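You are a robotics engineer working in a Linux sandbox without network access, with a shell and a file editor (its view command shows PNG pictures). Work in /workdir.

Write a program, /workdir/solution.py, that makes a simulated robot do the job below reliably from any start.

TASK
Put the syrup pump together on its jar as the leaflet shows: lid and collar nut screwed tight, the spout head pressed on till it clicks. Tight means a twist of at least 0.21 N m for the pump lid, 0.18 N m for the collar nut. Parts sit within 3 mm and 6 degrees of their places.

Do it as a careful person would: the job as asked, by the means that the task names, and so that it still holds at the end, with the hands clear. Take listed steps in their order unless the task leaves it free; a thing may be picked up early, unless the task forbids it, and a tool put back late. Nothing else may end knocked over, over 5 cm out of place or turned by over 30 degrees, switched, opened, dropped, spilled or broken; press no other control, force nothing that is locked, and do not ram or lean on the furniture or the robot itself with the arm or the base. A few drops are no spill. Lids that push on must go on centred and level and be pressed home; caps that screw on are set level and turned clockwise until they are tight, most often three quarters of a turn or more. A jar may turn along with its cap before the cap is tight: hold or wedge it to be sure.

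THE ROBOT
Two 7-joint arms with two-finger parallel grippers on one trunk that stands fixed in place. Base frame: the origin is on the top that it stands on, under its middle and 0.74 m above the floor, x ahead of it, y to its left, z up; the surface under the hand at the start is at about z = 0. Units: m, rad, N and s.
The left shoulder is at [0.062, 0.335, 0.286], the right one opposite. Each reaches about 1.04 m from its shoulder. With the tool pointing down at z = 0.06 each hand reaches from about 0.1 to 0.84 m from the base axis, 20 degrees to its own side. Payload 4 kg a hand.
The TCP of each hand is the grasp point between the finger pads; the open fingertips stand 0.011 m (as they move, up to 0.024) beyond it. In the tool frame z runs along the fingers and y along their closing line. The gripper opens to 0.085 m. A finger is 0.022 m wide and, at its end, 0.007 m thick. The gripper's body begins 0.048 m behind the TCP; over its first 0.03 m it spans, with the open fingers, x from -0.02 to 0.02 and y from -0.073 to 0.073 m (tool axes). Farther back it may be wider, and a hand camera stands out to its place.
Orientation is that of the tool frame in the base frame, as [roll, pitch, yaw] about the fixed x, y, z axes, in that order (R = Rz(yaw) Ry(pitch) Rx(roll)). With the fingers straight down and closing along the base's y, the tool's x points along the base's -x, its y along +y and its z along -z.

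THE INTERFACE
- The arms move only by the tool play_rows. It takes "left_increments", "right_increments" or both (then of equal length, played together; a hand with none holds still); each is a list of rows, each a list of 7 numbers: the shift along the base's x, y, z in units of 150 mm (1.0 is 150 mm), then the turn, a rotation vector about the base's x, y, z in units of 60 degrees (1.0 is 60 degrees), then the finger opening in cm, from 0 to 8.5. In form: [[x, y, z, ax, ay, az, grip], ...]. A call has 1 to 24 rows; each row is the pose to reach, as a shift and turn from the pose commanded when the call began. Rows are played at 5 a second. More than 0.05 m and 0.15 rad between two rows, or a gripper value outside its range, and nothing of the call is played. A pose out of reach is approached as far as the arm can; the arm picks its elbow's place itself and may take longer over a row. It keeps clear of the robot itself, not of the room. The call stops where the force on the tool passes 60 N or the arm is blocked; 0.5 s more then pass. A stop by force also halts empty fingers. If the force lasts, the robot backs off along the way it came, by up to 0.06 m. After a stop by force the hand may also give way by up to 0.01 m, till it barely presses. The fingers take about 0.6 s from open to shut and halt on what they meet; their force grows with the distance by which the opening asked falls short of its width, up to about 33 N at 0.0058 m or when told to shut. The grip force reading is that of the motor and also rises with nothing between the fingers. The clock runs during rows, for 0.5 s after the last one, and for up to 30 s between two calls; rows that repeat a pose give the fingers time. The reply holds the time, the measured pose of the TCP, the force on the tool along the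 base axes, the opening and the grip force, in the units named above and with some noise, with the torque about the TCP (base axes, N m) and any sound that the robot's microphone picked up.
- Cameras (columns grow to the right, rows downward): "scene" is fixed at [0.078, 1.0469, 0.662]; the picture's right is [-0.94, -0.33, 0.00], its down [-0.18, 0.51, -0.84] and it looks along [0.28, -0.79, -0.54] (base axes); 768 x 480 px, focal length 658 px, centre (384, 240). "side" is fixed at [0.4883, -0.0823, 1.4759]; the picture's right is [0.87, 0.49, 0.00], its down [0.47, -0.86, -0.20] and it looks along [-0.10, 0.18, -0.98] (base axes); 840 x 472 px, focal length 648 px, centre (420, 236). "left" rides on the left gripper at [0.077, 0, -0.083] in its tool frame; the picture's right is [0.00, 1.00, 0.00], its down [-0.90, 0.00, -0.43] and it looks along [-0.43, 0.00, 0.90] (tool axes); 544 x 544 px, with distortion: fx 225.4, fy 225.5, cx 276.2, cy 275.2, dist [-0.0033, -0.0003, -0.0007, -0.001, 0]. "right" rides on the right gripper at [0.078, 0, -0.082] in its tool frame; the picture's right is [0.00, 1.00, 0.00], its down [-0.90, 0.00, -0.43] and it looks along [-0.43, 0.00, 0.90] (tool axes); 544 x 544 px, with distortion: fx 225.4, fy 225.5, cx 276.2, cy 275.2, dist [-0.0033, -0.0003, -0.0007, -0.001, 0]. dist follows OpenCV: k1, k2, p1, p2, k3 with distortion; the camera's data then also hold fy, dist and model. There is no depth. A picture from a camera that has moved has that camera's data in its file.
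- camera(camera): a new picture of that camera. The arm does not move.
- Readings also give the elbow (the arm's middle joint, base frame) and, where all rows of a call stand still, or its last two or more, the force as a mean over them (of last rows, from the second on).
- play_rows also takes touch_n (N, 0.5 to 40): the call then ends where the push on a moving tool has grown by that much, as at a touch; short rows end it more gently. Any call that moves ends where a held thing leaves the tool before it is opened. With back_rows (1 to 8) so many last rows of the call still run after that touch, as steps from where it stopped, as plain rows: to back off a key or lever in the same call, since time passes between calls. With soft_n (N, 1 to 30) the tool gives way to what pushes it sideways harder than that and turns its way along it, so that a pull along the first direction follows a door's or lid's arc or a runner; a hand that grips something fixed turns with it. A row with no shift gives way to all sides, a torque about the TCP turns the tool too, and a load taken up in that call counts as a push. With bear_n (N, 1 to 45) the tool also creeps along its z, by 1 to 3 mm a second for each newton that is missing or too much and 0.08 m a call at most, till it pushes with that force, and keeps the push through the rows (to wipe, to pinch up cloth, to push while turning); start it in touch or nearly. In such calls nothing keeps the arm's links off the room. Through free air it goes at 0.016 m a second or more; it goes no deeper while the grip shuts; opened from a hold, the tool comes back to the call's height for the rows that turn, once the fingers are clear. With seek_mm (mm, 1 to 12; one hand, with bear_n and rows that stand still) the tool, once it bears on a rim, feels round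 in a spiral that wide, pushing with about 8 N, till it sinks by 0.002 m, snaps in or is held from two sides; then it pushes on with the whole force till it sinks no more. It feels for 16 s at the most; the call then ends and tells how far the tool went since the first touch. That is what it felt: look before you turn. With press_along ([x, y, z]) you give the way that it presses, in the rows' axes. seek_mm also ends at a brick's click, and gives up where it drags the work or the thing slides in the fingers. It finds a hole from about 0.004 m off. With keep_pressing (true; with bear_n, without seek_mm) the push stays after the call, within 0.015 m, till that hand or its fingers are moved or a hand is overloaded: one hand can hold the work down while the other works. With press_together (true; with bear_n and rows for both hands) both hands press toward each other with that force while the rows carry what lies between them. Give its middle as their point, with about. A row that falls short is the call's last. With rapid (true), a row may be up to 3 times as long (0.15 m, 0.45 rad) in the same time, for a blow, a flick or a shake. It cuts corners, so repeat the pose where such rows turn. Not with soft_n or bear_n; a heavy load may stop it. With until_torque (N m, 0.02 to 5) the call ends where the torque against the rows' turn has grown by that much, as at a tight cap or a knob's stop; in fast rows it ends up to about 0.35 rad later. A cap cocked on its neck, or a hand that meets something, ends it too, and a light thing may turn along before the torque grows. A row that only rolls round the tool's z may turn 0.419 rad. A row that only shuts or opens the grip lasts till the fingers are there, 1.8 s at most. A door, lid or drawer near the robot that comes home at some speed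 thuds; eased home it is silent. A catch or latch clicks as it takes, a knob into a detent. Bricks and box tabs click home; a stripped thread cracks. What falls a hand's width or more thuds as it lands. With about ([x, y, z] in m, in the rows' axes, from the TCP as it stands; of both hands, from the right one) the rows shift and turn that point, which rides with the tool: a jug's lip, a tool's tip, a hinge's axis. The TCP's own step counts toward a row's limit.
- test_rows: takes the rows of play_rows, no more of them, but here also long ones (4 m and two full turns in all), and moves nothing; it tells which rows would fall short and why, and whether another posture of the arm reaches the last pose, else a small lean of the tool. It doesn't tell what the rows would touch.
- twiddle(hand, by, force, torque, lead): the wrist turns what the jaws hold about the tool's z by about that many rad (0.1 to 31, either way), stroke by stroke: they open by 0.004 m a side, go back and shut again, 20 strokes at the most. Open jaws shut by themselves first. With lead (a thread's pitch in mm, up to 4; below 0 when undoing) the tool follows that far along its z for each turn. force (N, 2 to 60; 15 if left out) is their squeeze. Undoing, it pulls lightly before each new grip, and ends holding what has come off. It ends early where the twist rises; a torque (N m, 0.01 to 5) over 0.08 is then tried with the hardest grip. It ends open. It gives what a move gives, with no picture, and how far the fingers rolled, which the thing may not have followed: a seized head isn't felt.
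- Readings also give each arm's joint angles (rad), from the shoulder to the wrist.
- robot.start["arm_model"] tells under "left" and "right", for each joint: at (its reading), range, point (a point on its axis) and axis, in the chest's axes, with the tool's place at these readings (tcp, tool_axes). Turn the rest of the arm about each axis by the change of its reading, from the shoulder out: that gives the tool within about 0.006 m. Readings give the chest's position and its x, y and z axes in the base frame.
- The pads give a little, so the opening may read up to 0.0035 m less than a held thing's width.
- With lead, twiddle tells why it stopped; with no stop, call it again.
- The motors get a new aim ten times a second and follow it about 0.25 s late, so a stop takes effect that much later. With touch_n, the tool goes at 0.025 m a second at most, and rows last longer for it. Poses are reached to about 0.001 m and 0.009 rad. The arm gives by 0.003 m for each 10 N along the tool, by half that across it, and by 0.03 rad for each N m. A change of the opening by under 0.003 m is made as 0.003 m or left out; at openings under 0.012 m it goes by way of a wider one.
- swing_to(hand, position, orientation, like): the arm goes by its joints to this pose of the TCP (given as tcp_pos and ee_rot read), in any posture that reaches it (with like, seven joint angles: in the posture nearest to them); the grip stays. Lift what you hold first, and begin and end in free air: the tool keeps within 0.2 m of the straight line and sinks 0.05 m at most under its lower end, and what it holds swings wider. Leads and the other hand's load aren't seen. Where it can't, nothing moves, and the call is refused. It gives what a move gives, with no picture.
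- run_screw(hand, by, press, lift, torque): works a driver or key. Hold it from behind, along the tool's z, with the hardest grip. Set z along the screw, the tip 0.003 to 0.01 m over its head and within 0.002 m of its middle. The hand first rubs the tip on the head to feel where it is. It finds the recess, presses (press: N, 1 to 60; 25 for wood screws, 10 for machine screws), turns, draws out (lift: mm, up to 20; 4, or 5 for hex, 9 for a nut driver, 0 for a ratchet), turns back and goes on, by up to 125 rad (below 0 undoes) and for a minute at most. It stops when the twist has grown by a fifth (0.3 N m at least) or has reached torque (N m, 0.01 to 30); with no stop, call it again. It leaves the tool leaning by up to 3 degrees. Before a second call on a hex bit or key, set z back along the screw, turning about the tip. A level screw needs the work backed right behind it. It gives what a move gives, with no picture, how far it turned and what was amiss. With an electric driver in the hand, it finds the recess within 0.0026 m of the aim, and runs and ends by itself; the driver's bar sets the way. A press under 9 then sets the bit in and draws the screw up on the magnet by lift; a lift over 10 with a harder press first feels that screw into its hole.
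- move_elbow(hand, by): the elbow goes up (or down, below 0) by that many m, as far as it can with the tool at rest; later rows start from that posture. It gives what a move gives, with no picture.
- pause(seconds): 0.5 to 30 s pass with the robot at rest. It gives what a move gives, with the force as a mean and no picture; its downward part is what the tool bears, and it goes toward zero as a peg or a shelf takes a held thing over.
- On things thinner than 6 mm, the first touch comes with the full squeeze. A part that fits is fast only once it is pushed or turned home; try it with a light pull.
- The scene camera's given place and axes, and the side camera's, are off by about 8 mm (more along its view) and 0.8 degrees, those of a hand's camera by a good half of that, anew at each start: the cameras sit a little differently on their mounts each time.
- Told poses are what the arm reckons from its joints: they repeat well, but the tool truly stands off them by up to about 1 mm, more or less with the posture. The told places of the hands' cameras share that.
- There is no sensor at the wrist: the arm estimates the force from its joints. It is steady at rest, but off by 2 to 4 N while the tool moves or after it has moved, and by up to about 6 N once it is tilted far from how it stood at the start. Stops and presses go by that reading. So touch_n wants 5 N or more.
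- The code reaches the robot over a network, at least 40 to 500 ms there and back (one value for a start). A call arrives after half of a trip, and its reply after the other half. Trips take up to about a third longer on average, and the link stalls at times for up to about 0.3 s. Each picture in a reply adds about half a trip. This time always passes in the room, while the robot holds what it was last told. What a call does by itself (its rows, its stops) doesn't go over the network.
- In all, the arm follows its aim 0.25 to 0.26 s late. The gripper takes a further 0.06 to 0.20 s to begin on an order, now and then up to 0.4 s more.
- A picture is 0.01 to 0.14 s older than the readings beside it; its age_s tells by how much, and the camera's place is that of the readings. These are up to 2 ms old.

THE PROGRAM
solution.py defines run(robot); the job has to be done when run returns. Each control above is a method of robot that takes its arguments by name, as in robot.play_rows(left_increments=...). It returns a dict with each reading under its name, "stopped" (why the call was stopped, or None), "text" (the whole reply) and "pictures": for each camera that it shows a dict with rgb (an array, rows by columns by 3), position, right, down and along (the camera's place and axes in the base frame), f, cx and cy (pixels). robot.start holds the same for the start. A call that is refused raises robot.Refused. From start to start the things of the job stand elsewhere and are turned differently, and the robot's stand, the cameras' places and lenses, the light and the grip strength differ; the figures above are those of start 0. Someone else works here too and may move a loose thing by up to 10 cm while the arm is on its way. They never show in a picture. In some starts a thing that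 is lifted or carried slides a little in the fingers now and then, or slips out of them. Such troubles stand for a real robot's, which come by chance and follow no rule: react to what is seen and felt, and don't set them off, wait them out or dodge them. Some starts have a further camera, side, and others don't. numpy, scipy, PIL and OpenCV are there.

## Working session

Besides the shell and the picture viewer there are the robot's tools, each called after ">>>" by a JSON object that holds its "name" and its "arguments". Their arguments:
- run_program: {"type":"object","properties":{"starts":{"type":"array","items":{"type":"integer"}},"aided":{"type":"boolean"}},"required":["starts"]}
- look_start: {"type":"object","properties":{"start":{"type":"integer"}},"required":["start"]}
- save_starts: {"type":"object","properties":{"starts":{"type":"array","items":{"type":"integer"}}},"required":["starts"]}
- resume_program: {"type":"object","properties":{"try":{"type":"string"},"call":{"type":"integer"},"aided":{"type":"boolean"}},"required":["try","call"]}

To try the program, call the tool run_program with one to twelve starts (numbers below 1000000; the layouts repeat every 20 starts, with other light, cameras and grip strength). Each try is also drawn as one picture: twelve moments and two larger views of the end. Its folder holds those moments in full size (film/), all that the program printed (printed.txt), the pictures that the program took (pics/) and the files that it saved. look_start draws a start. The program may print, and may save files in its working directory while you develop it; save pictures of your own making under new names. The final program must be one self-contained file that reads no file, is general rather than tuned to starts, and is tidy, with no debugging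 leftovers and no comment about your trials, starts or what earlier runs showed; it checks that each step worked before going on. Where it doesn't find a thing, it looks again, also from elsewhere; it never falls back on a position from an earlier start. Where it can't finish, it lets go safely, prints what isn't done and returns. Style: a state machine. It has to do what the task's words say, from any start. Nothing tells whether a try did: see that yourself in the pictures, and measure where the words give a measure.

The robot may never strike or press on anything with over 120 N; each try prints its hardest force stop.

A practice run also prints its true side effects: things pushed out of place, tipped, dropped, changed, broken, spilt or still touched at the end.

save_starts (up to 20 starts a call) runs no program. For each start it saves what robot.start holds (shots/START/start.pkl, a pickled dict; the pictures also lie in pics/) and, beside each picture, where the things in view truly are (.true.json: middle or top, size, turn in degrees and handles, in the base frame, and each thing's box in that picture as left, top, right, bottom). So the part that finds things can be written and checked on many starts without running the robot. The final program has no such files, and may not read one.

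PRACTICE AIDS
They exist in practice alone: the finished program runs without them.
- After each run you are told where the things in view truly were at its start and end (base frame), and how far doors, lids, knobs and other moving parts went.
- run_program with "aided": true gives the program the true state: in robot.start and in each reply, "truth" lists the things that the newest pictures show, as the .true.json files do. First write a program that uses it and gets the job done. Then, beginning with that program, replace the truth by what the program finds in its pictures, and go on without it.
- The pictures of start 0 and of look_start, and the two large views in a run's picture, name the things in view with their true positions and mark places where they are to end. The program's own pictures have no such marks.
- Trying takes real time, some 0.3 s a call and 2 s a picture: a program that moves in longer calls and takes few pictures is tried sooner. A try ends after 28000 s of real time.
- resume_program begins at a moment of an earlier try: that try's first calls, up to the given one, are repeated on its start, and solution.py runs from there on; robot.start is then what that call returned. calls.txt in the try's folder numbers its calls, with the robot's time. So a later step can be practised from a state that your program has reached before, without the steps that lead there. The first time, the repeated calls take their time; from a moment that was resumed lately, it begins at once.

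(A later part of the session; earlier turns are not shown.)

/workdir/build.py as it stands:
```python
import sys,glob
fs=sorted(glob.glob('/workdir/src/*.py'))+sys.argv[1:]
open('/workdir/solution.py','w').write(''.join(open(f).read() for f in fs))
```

```bash
cd /workdir && cat src/70_holds.py; sed -n 1,200p src/80_job.py
```

```text
# ----------------------------------------------------------------------------
# Choosing how to take a part and where to put it. A hold is a pose of the tool in the part's frame;
# its spin is the turn about the part's axis that makes no difference to a round part.
# ----------------------------------------------------------------------------

PLAY, AWKWARD = 0.010, 6.5
BACK_OFF = shift(z=-0.05)
SPINS = np.arange(24) * np.pi / 12
LEVEL_SPINS = np.add.outer((0, np.pi), 0.15 * np.arange(-3, 4)).ravel()
TILTS = np.arange(-11, 13) * np.pi / 12
# Where on the pads the part's axis is pinched: how far in from the tips, how far aside, and what that costs.
PAD_SPOTS = [(0.011, 0, 0), (0.008, 0, 0.1), (0.005, 0, 0.3), (0.008, 0.005, 0.4), (0.008, -0.005, 0.4),
             (0.0045, 0.0055, 0.9), (0.0045, -0.0055, 0.9)]

Hold = namedtuple("Hold", "cost pose width spin")
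Plan = namedtuple("Plan", "cost part arm hold target final")


def slant_of(tools):
    """How far the fingers point from straight down, and more where the camera hangs under them."""
    return np.arccos(np.clip(-tools[..., 2, 2], -1, 1)) + 0.4 * np.maximum(0, -tools[..., 2, 0])


def key_of(array):
    return tuple(array.round(4).ravel())


class Chooser:
    """Weighs holds, arms and places against each other."""

    def __init__(self, planner):
        self.planner, self.world, self.arms = planner, planner.world, planner.rig.arms
        self.shunned, self.staged = [], set()

    def holds(self, part, grips, tilts=TILTS):
        """The holds by which the hand can take the part as it lies, the cheapest first."""
        pose, clearance, holds = self.world.poses[part], self.planner.hand_clearance, []
        for rank, grip in enumerate(grips):
            width, upward = grip.width, (pose @ grip.frame)[2, :3]
            spins = SPINS if abs(upward[2]) > 0.9 else np.arctan2(upward[1], upward[0]) + LEVEL_SPINS
            spun = np.array([grip.frame @ turn(z=spin) @ shift(y=grip.aside) for spin in spins])
            tilted = np.array([POINT_DOWN @ turn(y=tilt) for tilt in tilts])
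            on_pads = np.array([shift(aside, 0, depth - tip_depth(width)) for depth, aside, _ in PAD_SPOTS])
            poses = (spun[:, None, None] @ tilted[:, None] @ on_pads).reshape(-1, 4, 4)
            spin, _, spot = np.unravel_index(np.arange(len(poses)), (len(spins), len(tilts), len(PAD_SPOTS)))
            tools = pose @ poses
            good = np.flatnonzero(tools[:, 2, 2] < -0.1)
            for opening, back in [(width + 0.003, 0), *[(width + PLAY, back) for back in (0, 0.012, 0.028, 0.05)]]:
                good = good[clearance(tools[good] @ shift(z=-back), opening, skip=[part] * (opening < 0.006)) > 0.0007]
            good = good[clearance(shift(z=0.02) @ tools[good], width, skip=[part]) > 0.0007]
            room = clearance(tools[good], width + PLAY, skip=[part, *self.world.stacked], top=False)
            costs = (0.4 * rank + np.array(PAD_SPOTS)[spot[good], 2] + 80 * np.maximum(0, 0.012 - room)
                     + slant_of(tools[good]) ** 2 + 4 * np.abs(tools[good, 2, 1]) * (len(spins) < len(SPINS)))
            holds += [Hold(cost, poses[i], width, spins[spin[i]] * part.spins) for cost, i in zip(costs, good)]
        return sorted(holds, key=score_of)

    def room_to_let_go(self, part, places, hold):
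        """For each pose of the part the clearance of the hand that sets it there and opens."""
        tools = places @ hold.pose
        return np.min([self.planner.hand_clearance(tools @ shift(z=-back), hold.width + wider, skip=[part])
                       for back, wider in ((0, 0), (0, PLAY), (0.03, PLAY))], axis=0)

    def takers(self, part, holds):
        """The best few (cost, arm, hold) for each arm, no two of them turned alike."""
        distinct = list({key_of(hold.pose[:3, :3]): hold for hold in reversed(holds)}.values())
        if not distinct:
            return
        tools = self.world.poses[part] @ np.array([hold.pose for hold in distinct])
        for arm in self.arms:
            costs = (self.planner.ease(arm, tools @ BACK_OFF, tools) + [hold.cost for hold in distinct]
                     + 1.5 * length(tools[:, :3, 3] - arm.base))
            failures = np.zeros(len(tools))
            for tool in [tool for other, tool in self.shunned if other is arm]:
                offset, rotation = gap(np.tile(tool, (len(tools), 1, 1)), tools)
                failures += (length(offset) < 0.04) * (0.25 + 0.75 * np.exp(-length(rotation) ** 2 / 0.3))
            costs += np.where(failures < 1.4, 4 * failures, np.inf)
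            yield from ((costs[i], arm, distinct[i]) for i in np.argsort(costs)[:12] if np.isfinite(costs[i]))

    def best_target(self, part, arm, hold, start, targets, rise):
        """The cost and pose of the best of the targets for a part in that hold, or None."""
        tools = targets @ hold.pose
        good = np.flatnonzero(tools[:, 2, 2] < 0.2)
        room = self.room_to_let_go(part, targets[good], hold)
        good = good[room > 0.0007]
        if not len(good):
            return None
        tools = tools[good]
        crowd = self.planner.hand_clearance(tools, hold.width + PLAY, skip=[part, JAR, *self.world.stacked], top=False)
        joints = arm.postures(np.array([start, *tools]))[0][:, 0]
        journey = 0.3 * np.abs(joints[1:] - joints[0]).max(axis=1) + length(tools[:, :3, 3] - start[:3, 3])
        costs = (self.planner.ease(arm, shift(z=rise) @ tools, tools @ BACK_OFF, tools) + slant_of(tools) ** 2
                 + 40 * np.maximum(0, 0.04 - crowd) + journey + length(tools[:, :3, 3] - arm.base))
        return (costs.min(), targets[good[np.argmin(costs)]]) if np.isfinite(costs.min()) else None

    def transfer(self, part, holds, targets_for, rise, final):
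        """The best plan to take the part by one of the holds to one of the targets for that hold, or None."""
        usable, verdicts = [], {}
        for hold in holds:
            kind = key_of(turn(z=-hold.spin) @ hold.pose)
            if kind not in verdicts:
                targets = targets_for(hold)[::5]
                targets = targets[(targets @ hold.pose)[:, 2, 2] < 0.2]
                verdicts[kind] = len(targets) and self.room_to_let_go(part, targets, hold).max() > 0.0007
            if verdicts[kind]:
                usable.append(hold)
        plans = []
        for cost, arm, hold in self.takers(part, usable):
            best = self.best_target(part, arm, hold, self.world.poses[part] @ hold.pose, targets_for(hold), rise)
            if best:
                plans.append(Plan(cost + best[0], part, arm, hold, best[1], final))
        return min(plans, key=score_of, default=None)

    def seats(self, part):
        """The poses in which the part may be let go on the pump."""
        place = self.world.poses[JAR] @ shift(z=part.release)
        return np.array([place @ turn(z=spin) for spin in ([0.0] if part is SPOUT else SPINS)])

    def free_spots(self, part):
        """A few roomy spots on the top that both arms reach well."""
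        spots = top_grid([(0.22, -0.28), (min(0.6, self.world.top[1, 0] - 0.15), 0.3)], 0.02).reshape(-1, 3)
        room = np.min([self.world.distance(spots + UP * height, [part], top=False) for height in (0.005, 0.04)], axis=0)
        merit = np.where(room > part.reach + 0.012, room - 0.1 * length(spots - (0.4, 0, 0)), -np.inf)
        for _ in range(3):
            if np.isfinite(merit.max()):
                yield spots[np.argmax(merit)]
                merit[length(spots - spots[np.argmax(merit)]) < 0.1] = -np.inf

    def resting_places(self, part):
        """For each way to set the part down, the best first, a function that gives the poses for it in a given hold.

        Where the hand cannot set it flat, it is let go with a lean, and drops the rest of the way.
        """
        spots = [pose_of(spot) @ turn(z=yaw) for spot in self.free_spots(part) for yaw in SPINS[::2]]
        spots = np.reshape(spots, (-1, 4, 4))
        for rest in [rest for rest in part.rests if rest[2, 2] > -0.7]:
            sides = [rest] if rest[2, 2] > 0.99 else [rest, rest @ turn(z=np.pi)]
            for lean in part.topple * np.array([0, 0.5, 0.75, 1]):
                axes = heading(SPINS[::3] if lean else SPINS[:1])
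                attitudes = [turn(*lean * axis) @ side for side in sides for axis in axes]
                places = np.concatenate([spots @ part.resting(attitude, np.zeros(3)) for attitude in attitudes])
                yield lambda hold, places=places: places @ turn(z=-hold.spin)

    def staging(self, part):
        """A plan to set the part down in the open, from where it is easier to take; or None."""
        holds = self.holds(part, part.grips + part.odd_grips)
        plans = (self.transfer(part, holds, places, 0.05, False) for places in self.resting_places(part))
        return next(filter(None, plans), None)

    def to_build(self, part):
        """A plan that builds the part in; else one that moves it, or a neighbour in its way, into the open."""
        seats, steepest = self.seats(part), {SPOUT: 0.3, LID: 0.55, NUT: 0.55, RING: 0.55}.get(part, 1.7)
        plan = self.transfer(part, self.holds(part, part.grips, TILTS[np.abs(TILTS) < steepest]), lambda hold: seats,
                             self.world.pump().height + 0.03 - part.release, True)
        if plan and plan.cost > AWKWARD and part not in self.staged:
            staging = self.staging(part)
            plan = staging if staging and staging.cost < plan.cost - 2.5 else plan
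        centre = transform(self.world.poses[part], part.centre)
        gaps = {other: length(transform(pose, other.cloud) - centre).min() for other, pose in self.world.poses.items()
                if other in STEPS and other not in (part, *self.world.stacked)}
        for other in [part, *sorted((other for other in gaps if gaps[other] < 0.09), key=gaps.get)]:
            plan = plan or self.staging(other)
        if plan and not plan.final:
            self.staged.add(plan.part)
        return plan

    def to_drive(self, part):
        """A plan to take a part that sits on the pump from straight above, to screw or press it home; or None."""
        seat = self.world.poses[JAR] @ shift(z=part.seat)
        grips = [grip for grip in part.grips if grip.width == part.grips[0].width]
        holds = [hold for hold in self.holds(part, grips, [0.0])
                 if length(hold.pose[:2, 3]) < 0.001 and self.room_to_let_go(part, seat[None], hold)[0] > 0.0015]
        plans = [Plan(cost, part, arm, hold, None, True) for cost, arm, hold in self.takers(part, holds)]
        return min(plans, key=score_of, default=None)

    def to_set_down(self, plan, inside):
        """The plan changed to set the held part down in the open, or None."""
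        hold = plan.hold._replace(pose=inverse(inside))
        for places in self.resting_places(plan.part):
            best = self.best_target(plan.part, plan.arm, hold, plan.arm.aim, places(hold), 0.05)
            if best:
                return plan._replace(target=best[1], final=False)
        return None


# ----------------------------------------------------------------------------
# The job: each state is a method that does one step, checks it and returns the next state
# ----------------------------------------------------------------------------

SURVEY_STATIONS = [(0.36, 0.22), (0.33, 0.20), (0.38, 0.24), (0.30, 0.20)]
SURVEY_HEIGHT = 0.36
MAX_SETBACKS, MAX_PLANS, MAX_SEARCHES, MAX_FAILED_CHECKS = 8, 20, 4, 5
LIGHT_TWIST, FIRM_TWIST = dict(bear_n=10, until_torque=0.42), dict(bear_n=16, until_torque=0.62)
BALL_CONTRAST = 0.53
TROUBLES = Setback, ValueError, LookupError  # a fit or a plan that cannot be worked out counts as a setback too


class Job:
    """plan is the move in hand, and inside the pose of the held part in the tool's frame."""

    def __init__(self, robot):
        self.rig = Rig(robot)
        self.world = World(self.rig.arms)
        self.planner = Planner(self.rig, self.world)
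        self.chooser = Chooser(self.planner)
        self.eyes = Eyes(self.rig, self.world)
        self.done, self.driven, self.counts, self.turned = [], set(), Counter(), Counter()
        self.plan, self.inside, self.label_read = None, None, False

    def run(self):
        state = self.survey
        while state:
            try:
                state = state()
            except TROUBLES as setback:
                print(f"{state.__name__}: {setback}")
                state = self.recover if self.count("setbacks") <= MAX_SETBACKS else self.finish

    @property
    def part(self):
        """The part whose turn it is."""
        return STEPS[min(len(self.done), len(STEPS) - 1)]

    def count(self, what):
        """Count one more of something for the present step, and give the sum."""
        self.counts[what, self.part] += 1
        return self.counts[what, self.part]

    # ---- Looking round

    def survey(self):
        """Look at the whole top with both hands, each turned four ways."""
        views, first = [], self.world.top is None
        for arm in reversed(self.rig.arms):
            side, shots = np.sign(arm.base[1]), []
            unwind = -np.sign(arm.joints[6] * arm.axes[6, 2])
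            arm.order = FULL_OPENING
            for quarter, (x, y) in enumerate(SURVEY_STATIONS):
                station = pointing_down((x, side * y, SURVEY_HEIGHT), unwind * quarter * np.pi / 2)
                try:
                    self.planner.try_in_turn([(arm, station)], tidy=not first)
                except NoWay:
                    continue
                shots.append(self.eyes.shoot(arm))
            views += self.eyes.develop(arm, shots or [self.eyes.shoot(arm)])
        self.eyes.update(views)
        self.label_read = False
        if first and any(thing not in self.world.poses for thing in THINGS):
            return self.search
        loose = self.part in self.world.poses and self.part not in self.world.stacked
        return self.check if loose and self.on_axis(self.world.poses[self.part]) else self.choose

    def search(self):
        """Look for what is missing from closer by: where something like it showed, and then all over the top."""
        round_ = self.count("searches")
        if round_ > MAX_SEARCHES:
            return self.finish
        inset = np.array([(0.14 + 0.06 * round_, 0.06 + 0.06 * round_), (-0.1, -0.05)])
        grid, yaws = top_grid(self.world.top + inset, 0.27).reshape(-1, 3), SPINS[::3]
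        for spots, heights in ((self.eyes.hunches, (0.12, 0.2, 0.28)), (grid, (0.31, 0.37))):
            views = []
            for spot in spots:
                poses = np.array([pointing_down(spot + UP * height, yaw) for height in heights for yaw in yaws])
                costs = np.add.outer(15 * np.array(heights), np.cos(yaws - 2.4 * (round_ + len(views)))).ravel()
                with suppress(NoWay):
                    views.append(self.eyes.look(self.planner.visit(self.rig.arms, poses, costs)))
            if views:
                self.eyes.update(views, keep=True)
            if all(thing in self.world.poses for thing in THINGS):
                break
        return self.choose

    def read_label(self):
        """The spout is to point a quarter turn from the jar's label, so look at the jar from all round."""
        jar, views = self.world.poses[JAR], []
        for arm in self.rig.arms:
            arm.order = FULL_OPENING
        for bearing in np.array([0, 4, 2, 6, 1, 5, 3, 7]) * np.pi / 4:
            choices = [(bearing + aside, distance, height) for aside in (0, 0.3, -0.3)
                       for distance, height in ((0.17, 0.245), (0.12, 0.25), (0.23, 0.28))]
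            poses = np.array([pointing_down(jar[:3, 3] + heading(angle) * distance + UP * height, angle + np.pi)
                              for angle, distance, height in choices])
            costs = [abs(angle - bearing) + 5 * height for angle, _, height in choices]
            try:
                arm = self.planner.visit(self.rig.arms, poses, costs)
            except NoWay:
                continue
            views.append(self.eyes.look(arm))
            self.confirm(JAR, views[-1:])
            facing = label_bearing(views, self.world.poses[JAR])
            if facing is not None:
                self.world.put(JAR, pose_of(self.world.poses[JAR][:3, 3]) @ turn(z=facing + np.pi / 2))
                break
        else:
            print("the jar's label could not be seen, so the spout may point another way than in the leaflet")
        self.label_read = True
        return self.choose

    def confirm(self, thing, views):
        """Refit a thing that should be in view, and give how far that moved it."""
        before = self.world.poses[thing]
        pose = self.eyes.refind(thing, views)[1]
        if not self.eyes.is_there(thing, pose, views):
            self.eyes.misses.append((thing, before))
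            raise Setback(f"the {thing.name} is not where it was")
        self.world.put(thing, pose)
        return length(transform(pose, thing.corners) - transform(before, thing.corners)).max()

    # ---- Taking a part

    def choose(self):
        """Decide what to take next, with which hand and by which hold."""
        part = self.part
        if len(self.done) == len(STEPS) or self.count("plans") > MAX_PLANS:
            return self.finish
        if JAR not in self.world.poses or part not in self.world.poses:
            return self.search
        if part is SPOUT and not self.label_read:
            return self.read_label
        if part in self.world.stacked and (part in self.driven or part not in DRIVEN):
            return self.check
        plan = self.chooser.to_drive(part) if part in self.world.stacked else self.chooser.to_build(part)
        if plan is None:
            self.eyes.misses.append((part, self.world.poses[part]))
            raise Setback(f"no hand can take the {part.name} as it lies")
        self.plan = plan
        return self.approach

    @property
    def grasp(self):
        """The tool pose of the planned hold."""
        return self.world.poses[self.plan.part] @ self.plan.hold.pose

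    def approach(self):
        """Bring the hand over the part, and go on only if two looks agree on where it is."""
        _, part, arm, hold, target, _ = self.plan
        thing, grasp = JAR if part in self.world.stacked else part, self.grasp
        later = [] if target is None else [shift(z=rise) @ target @ hold.pose for rise in (0, 0.12)]
        arm.order = hold.width + PLAY
        hovers = [grasp @ shift(x, y, -0.07) for x, y in ((-0.035, 0), (-0.02, 0.03), (-0.02, -0.03), (0, 0))]
        hovers = [hover for hover in hovers
                  if self.planner.hand_clearance(between(grasp @ BACK_OFF, hover, 3), arm.order).min() > 0.012]
        hovers = [*[hovers[i] for i in np.argsort(-self.eyes.sights(arm, hovers, thing))[:2]], grasp @ BACK_OFF]
        try:
            self.planner.park(self.rig.other(arm), [grasp, *later])
            self.planner.try_in_turn([(arm, hover) for hover in hovers], then=[grasp @ BACK_OFF, grasp])
        except NoWay:
            self.chooser.shunned.append((arm, grasp))
            return self.choose
        views = [self.eyes.look(arm)]
        if thing is part and self.eyes.lies_otherwise(part, views) or self.confirm(thing, views) > 0.005:
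            return self.choose
        self.rig.insist(self.rig.glide(arm, self.grasp @ BACK_OFF, self.grasp @ shift(z=-0.035)))
        views.append(self.eyes.look(arm))
        if self.confirm(thing, views) > 0.0025 or self.planner.hand_clearance(self.grasp[None], arm.order)[0] < -0.001:
            return self.choose
        return self.grip

    def grip(self):
        """Feel the way in, shut the fingers and check the width."""
        _, part, arm, hold, target, _ = self.plan
        self.rig.insist(self.rig.glide(arm, self.grasp @ shift(z=-0.03)))
        self.rig.glide(arm, self.grasp, step=0.005, touch_n=10)
        arrived = length(gap(arm.pose, self.grasp)[0]) < 0.003
        if arrived:
            self.rig.set_fingers(arm, 0)
        if not (arrived and self.holding(0.0023)):
            self.chooser.shunned.append((arm, self.grasp))
            self.eyes.misses.append((part, self.world.poses[part]))
            self.let_go()
            raise Setback(f"the fingers did not get hold of the {part.name}")
        if target is None:
            return self.press if part is SPOUT else self.screw
        self.world.take(part)
        self.take_up(inverse(hold.pose))
        return self.lift

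    def holding(self, excess=0.004):
        return -0.005 < self.plan.arm.opening - self.plan.hold.width < excess

    def take_up(self, inside):
        """Note where the held part sits in the tool's frame."""
        points = transform(inside, self.plan.part.cloud[::2])
```

```bash
cd /workdir && sed -n 200,480p src/80_job.py
```

```text
        points = transform(inside, self.plan.part.cloud[::2])
        self.inside, self.plan.arm.load = inside, np.column_stack([points, np.full(len(points), 0.003)])

    def look_at_load(self):
        """Take a view, and see that the part is still in the fingers and how it sits there."""
        view = self.eyes.look(self.plan.arm)
        if not self.holding():
            raise Setback(f"the {self.plan.part.name} slipped out of the fingers")
        if self.plan.part not in IN_BORE:
            self.take_up(fit_held(self.plan.part, view, self.inside))
        view.block(view.free, [transform(view.tool @ self.inside, hull) for hull in self.plan.part.hulls])
        return view

    def lift(self):
        """Lift the part clear of where it lay."""
        arm = self.plan.arm
        rise = max(0.02, self.over_pump() - self.foot_height()) if self.on_axis(arm.pose @ self.inside) else 0.02
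        self.rig.insist(self.rig.glide(arm, shift(z=rise) @ arm.aim))
        return self.align if self.plan.final else self.set_down

    def on_axis(self, pose, within=0.015):
        return JAR in self.world.poses and length((pose - self.world.poses[JAR])[:2, 3]) < within

    def over_pump(self):
        return self.world.pump().height + 0.019

    def set_down(self):
        """Put the part down in the open."""
        _, part, arm, _, target, _ = self.plan
        down = target @ inverse(self.inside)
        self.planner.park(self.rig.other(arm), [down])
        self.planner.travel(arm, shift(z=0.03) @ down, then=[down, down @ BACK_OFF])
        self.look_at_load()
        self.rig.insist(self.rig.glide(arm, shift(z=0.02) @ target @ inverse(self.inside)))
        self.lower(shift(z=-0.003) @ target @ inverse(self.inside))
        self.world.put(part, target)
        self.let_go()
        if part.stays(target):
            return self.choose
        away = between(arm.aim, arm.aim @ shift(z=-0.09), 9)
        blocked = self.planner.hand_clearance(away, arm.order, skip=[part]) < 0.005
        self.rig.play(arm, away[:max(1, np.argmax(np.r_[blocked, True]))])
        return self.survey

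    # ---- Building it in

    def tool_for(self, height):
        """The tool pose that holds the part upright on the pump's axis, with its foot at that height."""
        jar, part = self.world.poses[JAR], self.plan.part
        spin = 0.0 if part is SPOUT else yaw_of(self.plan.target @ self.plan.hold.pose @ self.inside) - yaw_of(jar)
        return jar @ shift(z=height) @ turn(z=spin) @ inverse(self.inside)

    def align(self):
        """Measure the pump and the held part with the same camera, and bring the part over its place."""
        _, part, arm, _, _, _ = self.plan
        if self.count("plans") > MAX_PLANS:
            return self.finish
        over, low = self.tool_for(self.over_pump()), self.tool_for(part.release)
        self.planner.park(self.rig.other(arm), [over, low])
        beside = [between(over, moved(over, out * distance + UP * 0.015), 4)
                  for out in heading(SPINS[::3]) for distance in (0.05, 0.11, 0.18)]
        stands = np.array([over, *[way[-1] for way in beside
                                   if self.planner.hand_clearance(way, arm.opening, arm.load).min() > 0.006]])
        costs = (length((stands - arm.aim)[:, :2, 3]) + 2 * length((stands - over)[:, :2, 3])
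                 + 0.005 * np.maximum(0, 150 - self.eyes.sights(arm, stands, JAR, [(part, self.inside)])))
        stands = [*stands[np.argsort(costs)[:3]], over]
        self.planner.try_in_turn([(arm, stand) for stand in stands], then=[over, low, low @ BACK_OFF])
        views = [self.look_at_load()]
        if self.confirm(JAR, views) > 0.008:
            return self.align
        if not self.on_axis(arm.pose @ self.inside, 0.04):
            self.rig.insist(self.rig.glide(arm, self.tool_for(self.over_pump())))
            views.append(self.look_at_load())
            if self.confirm(JAR, views) > 0.005:
                return self.align
        self.rig.insist(self.rig.glide(arm, self.tool_for(self.over_pump() - 0.011)))
        return self.insert

    def lower(self, goal):
        """Feel the way down to the goal, as far as the fingers stay clear."""
        arm = self.plan.arm
        path = between(arm.aim, goal, 80)
        blocked = self.planner.hand_clearance(path, arm.opening + 0.004) < 0.0005
        self.rig.glide(arm, path[max(0, np.argmax(np.r_[blocked, True]) - 1)], step=0.004, touch_n=8)
        if not self.holding():
            raise Setback(f"the {self.plan.part.name} slipped out of the fingers")

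    def foot_height(self):
        return (self.plan.arm.pose @ self.inside)[2, 3]

    def insert(self):
        """Lower the part into its place; if it stands too high, feel round for the way in, or measure again."""
        _, part, arm, _, _, _ = self.plan
        highest = part.release + 0.001
        self.lower(self.tool_for(part.landing - 0.003))
        if self.foot_height() > highest:
            self.lower(self.tool_for(part.landing - 0.003))
        if self.foot_height() > highest:
            reply = self.rig.stay(arm, 3, bear_n=8, seek_mm=4, press_along=[0, 0, -1])
            highest += 0.003 * ("two sides" in (reply["stopped"] or ""))
            self.lower(shift(z=part.landing - 0.003 - self.foot_height()) @ arm.aim)
        if self.foot_height() <= highest:
            self.world.stack(part, shift(z=part.landing))
            self.inside, arm.load = None, NO_LOAD
            return self.press if part is SPOUT else self.release
        print(f"insert: the {part.name} stands {1000 * (self.foot_height() - part.landing):.0f} mm high")
        self.rig.insist(self.rig.glide(arm, shift(z=self.over_pump() - self.foot_height()) @ arm.aim))
        if self.count("jams") % 2 == 0:
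            raise Setback(f"the {part.name} does not go into its place")
        return self.align

    def press(self):
        """Turn the spout head true if it is not, and press it on, harder and harder, till it clicks."""
        arm, jar, askew = self.plan.arm, self.world.poses[JAR], yaw_of(self.world.stacked[SPOUT])
        if abs(askew) > DEGREE:
            self.rig.glide(arm, jar @ turn(z=-askew) @ inverse(jar) @ arm.aim, until_torque=0.42)
        for force in (15, 25, 35, 45, 45):
            if "snap" in self.rig.stay(arm, 6, bear_n=force, press_along=[0, 0, -1])["text"]:
                break
        self.driven.add(SPOUT)
        return self.release

    def release(self):
        self.let_go()
        return self.check

    def let_go(self):
        """Open the fingers and draw the hand back along them."""
        arm = self.plan.arm
        self.rig.glide(arm, arm.pose)
        self.rig.set_fingers(arm, self.plan.hold.width + PLAY)
        self.inside, arm.load = None, NO_LOAD
        self.rig.glide(arm, arm.aim @ BACK_OFF)

    def screw(self):
        """Turn the part clockwise, stroke by stroke, till it stops and a firmer twist from a fresh grip stops too."""
        _, part, arm, _, _, _ = self.plan
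        stops, free, limit = 0, part.thread - 0.7, max(part.thread, self.turned[part]) + np.pi
        while stops < 2:
            if self.turned[part] > limit or self.count("strokes") > 80:
                raise Setback(f"the {part.name} does not get tight")
            if self.free_roll(1) + self.free_roll(-1) < 0.5:
                self.chooser.shunned.append((arm, arm.pose))
                raise Setback(f"the {arm.name} arm has no room to turn the {part.name}")
            careful = stops or self.turned[part] > free - 0.1
            angle = min(self.free_roll(1), 0.5 if careful else free - self.turned[part])
            effort = FIRM_TWIST if stops else LIGHT_TWIST
            stopped = angle > 0.05 and self.twist(angle, 0.022 if careful else ROW_TURN, effort)
            stops = stops + 1 if stopped else 0
            if stops == 1 or stops == 0 and self.free_roll(1) < 0.3:
                wanted = part.thread + 0.7 - self.turned[part] - self.free_roll(1)
                self.regrip(min(self.free_roll(-1), max(0.7, wanted)))
        self.driven.add(part)
        return self.release

    def free_roll(self, sense):
        """How far the hand can roll about its own axis, clockwise (1) or back (-1)."""
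        arm, planner = self.plan.arm, self.planner
        path = np.array([arm.aim @ turn(z=sense * ROW_TURN * row) for row in range(1, ROWS_PER_CALL + 1)])
        joints = planner.follow(arm, arm.joints[None], path[None])[0][0]
        room_now = planner.arm_clearance(arm, arm.joints[None])[0]
        good = ((arm.slack(joints) > min(0.2, arm.slack(arm.joints) - 0.02))
                & (planner.arm_clearance(arm, joints) > min(0.03, room_now - 0.003))
                & (planner.hand_clearance(path, self.plan.hold.width + PLAY, skip=[JAR, *self.world.stacked]) > 0.008))
        return ROW_TURN * np.argmin(np.r_[good, False])

    def twist(self, angle, step, effort):
        """One stroke, pressing down so that the jar stays; tells whether the torque stopped it.

        The hand circles the pump's axis as it turns, which tells where that is.
        """
        arm, jar = self.plan.arm, self.world.poses[JAR]
        start, rows = arm.pose, int(np.ceil(angle / step - 1e-6))
        _, reply = self.rig.play(arm, [arm.aim @ turn(z=angle * row / rows) for row in range(1, rows + 1)], **effort)
        self.world.put(JAR, moved(jar, ((start + arm.pose) / 2 - jar)[:3, 3] * (1, 1, 0)))
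        self.turned[self.plan.part] += wrap(yaw_of(start) - yaw_of(arm.pose) - 2) + 2
        return "torque" in (reply["stopped"] or "")

    def regrip(self, back):
        """Open, roll back round the pump's axis and grip again."""
        _, part, arm, hold, _, _ = self.plan
        self.rig.glide(arm, arm.pose)
        self.rig.set_fingers(arm, hold.width + PLAY)
        foot = np.interp(self.turned[part], (0, part.thread), (part.landing, part.seat))
        start = self.world.poses[JAR] @ shift(z=foot) @ hold.pose
        start = start @ turn(z=wrap(yaw_of(start) - yaw_of(arm.aim)))
        self.rig.insist(self.rig.glide(arm, start, start @ turn(z=-back / 2), start @ turn(z=-back)))
        self.rig.set_fingers(arm, 0)
        if not self.holding():
            raise Setback(f"the fingers did not shut on the {part.name}")

    def check(self):
        """See that the part sits where it should; if it does not, it is to be driven home or put in anew."""
        part, views = self.part, []
        height = part.seat if part in self.driven else part.landing
        self.world.stack(part, shift(z=height))
        if part in IN_BORE:
            return self.check_bore
        for attempt in range(3):
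            at_hand = attempt == 0 and self.plan and self.on_axis(self.plan.arm.pose, 0.09)
            views.append(self.eyes.look(self.plan.arm) if at_hand else self.look_at_pump(2.1 * attempt))
            self.confirm(JAR, views)
            score, place = self.eyes.find_on_pump(part, height, views)
            offset, rotation = gap(shift(z=np.clip(place[2, 3], height - 0.002, height)), place)
            if score > LIKELY and length(offset) < 0.003 and length(rotation[:3 if part is SPOUT else 2]) < 4 * DEGREE:
                if part in self.driven or part not in DRIVEN:
                    self.done.append(part)
                return self.choose
        print(f"check: the {part.name} is not in its place")
        if self.count("failed checks") > MAX_FAILED_CHECKS:
            return self.finish
        if score > LIKELY and (part in self.driven or self.turned[part]):
            self.driven.discard(part)
            self.world.stack(part, shift(z=place[2, 3]) @ turn(z=yaw_of(place)))
            return self.choose
        self.driven.discard(part)
        self.world.take(part)
        if score < LIKELY:
            return self.survey
        self.world.put(part, self.world.poses[JAR] @ place)
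        return self.choose

    def check_bore(self):
        """Look straight down the barrel to see that the ball, or the spring round it, lies on its floor."""
        part = self.part
        for attempt in range(2):
            view = self.look_at_pump(np.pi * attempt, down_the_bore=True)
            self.confirm(JAR, [view])
            if (bore_contrast(view, self.world.poses[JAR]) > BALL_CONTRAST) == (part is BALL):
                self.done.append(part)
                return self.choose
        print(f"check: the {part.name} is not in the barrel")
        self.world.take(part)
        return self.survey

    def look_at_pump(self, bearing, down_the_bore=False):
        """A view from above the pump, with the hand or the camera over it; a bearing over 0 turns the hand."""
        arms = [self.plan.arm] if self.plan else self.rig.arms
        top = self.world.poses[JAR] @ shift(z=self.world.pump().height + 0.05)
        aside = shift(*-self.eyes.mounts[arms[0]][:2, 3], 0.02) if down_the_bore else np.eye(4)
        poses = np.array([top @ turn(z=spin) @ POINT_DOWN @ aside for spin in SPINS[::2]])
        return self.eyes.look(self.planner.visit(arms, poses, np.cos(SPINS[::2] - bearing) * (bearing > 0)))

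    # ---- When things go wrong

    def recover(self):
        """Set down what is still held, draw the hand back and take a fresh look."""
        held = self.inside is not None and self.holding()
        if held and self.count("set-downs") < 4:
            plan = self.chooser.to_set_down(self.plan, self.inside)
            if plan:
                self.plan = plan
                self.set_down()
        fell_in = self.inside is not None and self.plan.part in IN_BORE and self.on_axis(self.plan.arm.pose, 0.04)
        self.empty_hand()
        return self.check if fell_in else self.survey

    def empty_hand(self):
        """Let go, but of a carried part only once it is as low as it will go."""
        if self.inside is not None and self.holding():
            self.lower(shift(z=-0.5) @ self.plan.arm.aim)
        if self.plan and self.plan.arm.order == 0:
            self.let_go()

    def finish(self):
        """Take the hands clear and say what, if anything, is not done."""
        for step in (self.empty_hand, *[partial(self.planner.park, arm) for arm in self.rig.arms]):
            try:
                step()
            except TROUBLES as setback:
                print(f"finish: {setback}")
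        missing = [part.name for part in STEPS if part not in self.done]
        print("not done: " + ", ".join(missing) if missing else "the pump is put together")
        return None


def run(robot):
    Job(robot).run()
```

```bash
cd /workdir && export OMP_NUM_THREADS=1 && head -40 dev/t_survey2.py && head -30 dev/t_att.py && head -30 dev/t_carry.py
```

```text
exec(open('/workdir/dev/vis.py').read())
runs = sorted(os.path.basename(d) for a in sys.argv[2:] for d in glob.glob(f'/workdir/runs/{a}*'))
for run in runs[int(sys.argv[1])::2]:
    P,eyes,look=eyes_for(run); d0=eyes.finds; seen={}
    def finds(th,V):
        for L in d0(th,V): seen.setdefault(th,[]).append(max([eyes.discount(th,f,0.06)[0] for f in L],default=0)); yield L
    eyes.finds=finds
    for gi,S in enumerate(groups(P,'survey')[:int(os.environ.get('NS',6))]):
        V=[look(p) for p in S]; TT={}; seen.clear()
        for p in S: TT.update(p['T'])
        W=eyes.world
        if gi: set_world(W,S[0])
        t0=time.time(); eyes.update(V); out=[]
        for th in THINGS:
            if th in W.stacked: continue
            sc=max(seen.get(th,[0])); nm=th.name.split()[-1][:4]
            if th not in W.poses:
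                out.append(f'{nm} {sc:.2f} MISSING'+('(unseen)' if th.name not in TT else f"(hunch {min([1000*length(h-TT[th.name]['centre']) for h in eyes.hunches],default=-1):.0f})")); continue
            T=W.poses[th]; e=np.zeros(4)
            if th.name in TT:
                U=true_pose(dict(T=TT),th.name); e=error(th,T,U)
                if TT[th.name]['tilt'] and th is not BALL: e[:3]=1000*(transform(T,UP*th.height/2)-transform(U,UP*th.height/2)); e[3]=min(abs(lean_of(T)/DEGREE-TT[th.name]['tilt']),abs(180-lean_of(T)/DEGREE-TT[th.name]['tilt']))
            if th is RACK or th is JAR or th is BALL: e[3]=0
            if length(e[:3])>4+8*(th is LEAFLET) or e[3]>7: out.append(f"{nm} {sc:.2f} BAD{e.round()} lean {lean_of(T)/DEGREE:.0f}")
            elif sc<0.8: out.append(f'{nm} {sc:.2f}')
        print(run[4:],gi,round(time.time()-t0),' '.join(out),flush=True)
exec(open('/workdir/dev/vis.py').read())
n=0; tm=Counter(); E={}
for run in sorted(os.path.basename(d) for a in sys.argv[2:] for d in glob.glob(f'/workdir/runs/{a}*'))[int(sys.argv[1])::2]:
    P,eyes,look=eyes_for(run); W=eyes.world
    for G in groups(P,'approach'):
        p=G[0]; set_world(W,p); name=p['tag'].partition(' ')[2]; th=PARTS[name]
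        if th in W.stacked or name not in p['T'] or th not in W.poses or W.poses[th][2,3]>0.1: continue
        t=p['T'][name]; V=[look(p)]; mid=lambda T: (transform(T,(0.032*(th is SPOUT),0,t['size'][2]/2))-t['centre'])*1000
        if length(mid(W.poses[th]))>15: continue
        n+=1; t0=time.time(); before=W.poses[th]; r=eyes.lies_otherwise(th,V); tm[name]=max(tm[name],round(time.time()-t0,1))
        if r: print(run,p['n'],name,'SWITCH truth',t['tilt'],'was',round(lean_of(before)/DEGREE),'now',round(lean_of(W.poses[th])/DEGREE),mid(W.poses[th])); continue
        for q in G[:2]:
            if q is not p: V.append(look(q))
            sc,T=eyes.refind(th,V); W.put(th,T)
            if not eyes.is_there(th,T,V): print(run,p['n'],name,'NOT THERE',mid(T))
        a=min(abs(lean_of(T)/DEGREE-t['tilt']),abs(180-lean_of(T)/DEGREE-t['tilt']))*(th is not BALL); E.setdefault(name,[]).append(np.r_[np.abs(mid(T)),a])
        if length(mid(T))>2.5 or a>2.5: print(run,p['n'],name,'truth',t['tilt'],'fit',round(lean_of(T)/DEGREE,1),mid(T))
print(n,dict(tm)); [print(k,np.mean(v,0)) for k,v in E.items()]
exec(open('/workdir/dev/vis.py').read()); exec(open('/workdir/dev/mock.py').read())
for a in sys.argv[1:]:
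    m,job=mock_job(*(layout(int(a)) if a.isdigit() else layout_of_run(a))); t0=time.time()
    P=job.planner; travel=P.travel; out=[]
    def tr(arm,goal,*a_,**k):
        n=len(m.carry); sw=m.loaded_swings; loaded=len(arm.load); q0=arm.joints.copy(); T0=arm.aim
        why=''
        if loaded:
            then=(a_[0] if a_ else k.get('then',()))
            onward = [pose for start, end in zip([goal, *then], then) for pose in between(start, end, 3)]
            po,go=arm.postures(np.array([goal,*then][-1:]),SWIVELS); bear=1+P.strain(arm,po[go]).min(initial=np.inf)
            for paths,_ in P.low_ways(arm,goal):
                track,good=P.follow(arm,arm.joints[None],np.array([[*paths[0],*onward]]))
                why+=f' [{"ok" if good[0] else "no"} s{P.strain(arm,track[:,-1])[0]:.1f} c{P.arm_clearance(arm,track[0]).min():.3f}]'
            why=f'bear {bear:.1f} q {q0.round(1)}'+why
        travel(arm,goal,*a_,**k)
        if loaded:
            c=np.array(m.carry[n:] or [0]); out.append((m.tag,job.plan.part.name,len(c),c.max(),c.mean(),m.loaded_swings-sw,length(gap(T0,goal)[0]),length(gap(T0,goal)[1]),q0[6],arm.joints[6],why))
    P.travel=tr
    job.run()
    c=np.array(m.carry)
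    print(a,f'clock {m.clock:.0f} cpu {time.time()-t0:.0f} rows {len(c)} mean {c.mean():.3f} sum {c.sum():.1f} over .26: {(c>.26).sum()} lsw {m.loaded_swings}',m.worst,m.worst_arm,flush=True)
    for o in out:
        if o[3]>0.28 or o[5] or o[2]>26 or o[0].startswith('set') and o[3]>0.12: print('     %s (%s) rows %d max %.2f mean %.2f swing %d dist %.2f rot %.2f q7 %.1f -> %.1f'%o[:-1],o[-1]*int(o[3]>0.27 or o[5]),flush=True)
```

```bash
cd /workdir && export OMP_NUM_THREADS=1 && python3 build.py && (NS=1 timeout 560 python3 dev/t_survey2.py 0 016 > /tmp/s0.txt 2>&1 & NS=1 timeout 560 python3 dev/t_survey2.py 1 016 > /tmp/s1.txt 2>&1; wait); cat /tmp/s0.txt /tmp/s1.txt
```

```text
start100 0 20 leaf 0.61 BAD[  1. -34.  -1.   0.] lean 0
start102 0 16 
start104 0 18 
start106 0 18 
start108 0 23 spri 0.80
start110 0 18 
start101 0 17 
start103 0 21 
start105 0 22 
start107 0 24 
start109 0 18 
start111 0 24 spri 0.79
```

```bash
cd /workdir && export OMP_NUM_THREADS=1 && (timeout 570 python3 dev/t_att.py 0 015 016 > /tmp/a0.txt 2>&1 & timeout 570 python3 dev/t_att.py 1 015 016 > /tmp/a1.txt 2>&1; wait); cat /tmp/a0.txt /tmp/a1.txt
```

```text
015_start95 112 pump barrel truth 87 fit 86.6 [1.26 2.23 1.25]
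015_start95 157 pump barrel truth 87 fit 86.6 [0.41 2.74 0.8 ]
015_start95 389 spout head truth 0 fit 0.0 [-1.92  2.07  0.04]
015_start95 454 spout head truth 0 fit 0.0 [-2.52  1.35 -0.06]
016_start104 481 spout head truth 10 fit 0.0 [-0.16  0.6   4.17]
016_start108 136 pump spring truth 0 fit 0.0 [-2.73  1.56 -0.79]
016_start110 281 guide bush truth 122 fit 120.0 [0.76 2.44 0.41]
136 {'pump lid': 1.0, 'pump barrel': 0.4, 'valve ball': 0.1, 'pump spring': 0.5, 'pump plunger': 0.7, 'guide bush': 0.5, 'collar nut': 0.4, 'portion ring': 0.2, 'spout head': 1.0}
pump lid [0.42 0.46 0.39 0.  ]
pump barrel [0.62 0.84 0.89 0.47]
valve ball [0.56 0.69 0.01 0.  ]
pump spring [0.67 0.85 0.76 0.05]
pump plunger [0.54 0.68 0.19 0.  ]
guide bush [0.61 0.7  0.41 0.24]
collar nut [0.71 0.46 0.48 0.  ]
portion ring [0.54 0.81 0.1  0.  ]
spout head [1.03 0.51 0.42 0.56]
015_start85 281 pump plunger truth 94 fit 93.5 [-1.79  3.39 -2.43]
015_start87 285 collar nut SWITCH truth 26 was 0 now 26 [ 1.1  -0.43  0.39]
015_start98 238 guide bush truth 0 fit 0.0 [ 2.56 -0.02 -0.42]
016_start101 226 pump spring truth 0 fit 0.0 [-1.22 -2.85 -0.81]
016_start101 420 spout head truth 0 fit 0.0 [-0.36 -2.58 -0.14]
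016_start105 199 pump plunger truth 0 fit 0.0 [-2.16  1.84  0.02]
016_start105 243 pump plunger truth 0 fit 0.0 [-1.44  2.69 -0.02]
016_start105 263 guide bush truth 0 fit 0.0 [-2.63  2.07 -0.46]
016_start105 361 portion ring truth 0 fit 0.0 [-2.72  2.91  0.01]
016_start111 121 pump lid truth 144 fit 144.2 [-1.13  3.49  2.52]
135 {'pump lid': 1.0, 'pump barrel': 0.4, 'valve ball': 0.1, 'pump spring': 0.4, 'pump plunger': 0.8, 'guide bush': 0.5, 'collar nut': 0.5, 'portion ring': 0.2, 'spout head': 0.8}
pump lid [0.56 1.02 0.71 0.02]
pump barrel [0.97 0.43 0.74 0.48]
valve ball [0.86 0.59 0.01 0.  ]
pump spring [0.78 0.79 0.82 0.  ]
pump plunger [0.91 1.11 0.26 0.02]
guide bush [0.85 0.83 0.43 0.  ]
collar nut [0.58 0.91 0.48 0.  ]
portion ring [0.77 0.77 0.05 0.  ]
spout head [0.52 0.96 0.09 0.  ]
```

```bash
cd /workdir && export OMP_NUM_THREADS=1 && (timeout 570 python3 dev/t_carry.py 0 2 4 6 8 10 12 14 16 18 > /tmp/c0.txt 2>&1 & timeout 570 python3 dev/t_carry.py 1 3 5 7 9 11 13 15 17 19 > /tmp/c1.txt 2>&1; wait); grep -v '^     ' /tmp/c0.txt /tmp/c1.txt | cut -c1-220
```

```text
/tmp/c0.txt:the pump is put together
/tmp/c0.txt:0 clock 512 cpu 39 rows 115 mean 0.130 sum 14.9 over .26: 0 lsw 0 (0.0005, 'insert valve ball') (0.0625, 'insert pump barrel')
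/tmp/c0.txt:the pump is put together
/tmp/c0.txt:2 clock 516 cpu 38 rows 149 mean 0.173 sum 25.8 over .26: 23 lsw 0 (0.0005, 'insert valve ball') (-0.0193, 'survey pump lid')
/tmp/c0.txt:the pump is put together
/tmp/c0.txt:4 clock 518 cpu 46 rows 136 mean 0.110 sum 15.0 over .26: 0 lsw 0 (0.0005, 'insert pump spring') (0.063, 'set_down pump barrel')
/tmp/c0.txt:the pump is put together
/tmp/c0.txt:6 clock 519 cpu 39 rows 115 mean 0.124 sum 14.2 over .26: 0 lsw 0 (0.0005, 'insert valve ball') (0.0615, 'approach valve ball')
/tmp/c0.txt:the pump is put together
/tmp/c0.txt:8 clock 500 cpu 37 rows 124 mean 0.150 sum 18.6 over .26: 0 lsw 0 (0.0005, 'insert pump spring') (0.054, 'approach pump barrel')
/tmp/c0.txt:the pump is put together
/tmp/c0.txt:10 clock 537 cpu 38 rows 149 mean 0.110 sum 16.4 over .26: 0 lsw 0 (0.0005, 'insert pump spring') (0.0376, 'set_down pump barrel')
/tmp/c0.txt:the pump is put together
/tmp/c0.txt:12 clock 530 cpu 40 rows 129 mean 0.174 sum 22.5 over .26: 20 lsw 0 (0.0005, 'insert valve ball') (0.0076, 'survey pump lid')
/tmp/c0.txt:the pump is put together
/tmp/c0.txt:14 clock 487 cpu 40 rows 109 mean 0.129 sum 14.0 over .26: 0 lsw 0 (0.0006, 'insert valve ball') (0.0616, 'grip portion ring')
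/tmp/c0.txt:the pump is put together
/tmp/c0.txt:16 clock 497 cpu 39 rows 119 mean 0.162 sum 19.3 over .26: 9 lsw 0 (0.0005, 'insert pump spring') (0.0169, 'align spout head')
/tmp/c0.txt:the pump is put together
/tmp/c0.txt:18 clock 526 cpu 42 rows 147 mean 0.113 sum 16.6 over .26: 0 lsw 0 (0.0005, 'insert valve ball') (0.0567, 'grip spout head')
/tmp/c1.txt:the pump is put together
/tmp/c1.txt:1 clock 527 cpu 49 rows 150 mean 0.118 sum 17.7 over .26: 0 lsw 0 (0.0005, 'insert valve ball') (-0.0328, 'survey pump lid')
/tmp/c1.txt:the pump is put together
/tmp/c1.txt:3 clock 562 cpu 54 rows 158 mean 0.103 sum 16.3 over .26: 0 lsw 0 (0.0005, 'insert valve ball') (0.0128, 'approach spout head')
/tmp/c1.txt:the pump is put together
/tmp/c1.txt:5 clock 515 cpu 38 rows 122 mean 0.122 sum 14.9 over .26: 0 lsw 0 (0.0006, 'insert valve ball') (0.0232, 'approach pump barrel')
/tmp/c1.txt:the pump is put together
/tmp/c1.txt:7 clock 527 cpu 42 rows 132 mean 0.129 sum 17.0 over .26: 0 lsw 1 (0.0005, 'insert valve ball') (0.0431, 'approach valve ball')
/tmp/c1.txt:the pump is put together
/tmp/c1.txt:9 clock 501 cpu 38 rows 113 mean 0.136 sum 15.4 over .26: 0 lsw 0 (0.0005, 'insert pump spring') (0.015, 'align pump barrel')
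/tmp/c1.txt:the pump is put together
/tmp/c1.txt:11 clock 516 cpu 38 rows 127 mean 0.149 sum 18.9 over .26: 0 lsw 0 (0.0006, 'insert valve ball') (0.0219, 'approach spout head')
/tmp/c1.txt:the pump is put together
/tmp/c1.txt:13 clock 527 cpu 38 rows 114 mean 0.128 sum 14.6 over .26: 0 lsw 0 (0.0005, 'insert valve ball') (-0.0073, 'survey pump lid')
/tmp/c1.txt:the pump is put together
/tmp/c1.txt:15 clock 531 cpu 49 rows 181 mean 0.125 sum 22.6 over .26: 9 lsw 0 (0.0003, 'set_down spout head') (0.0612, 'grip collar nut')
/tmp/c1.txt:the pump is put together
/tmp/c1.txt:17 clock 529 cpu 41 rows 153 mean 0.107 sum 16.4 over .26: 0 lsw 0 (0.0005, 'insert valve ball') (0.0616, 'approach valve ball')
/tmp/c1.txt:the pump is put together
/tmp/c1.txt:19 clock 499 cpu 41 rows 110 mean 0.156 sum 17.2 over .26: 10 lsw 0 (0.001, 'grip portion ring') (0.0218, 'approach spout head')
```

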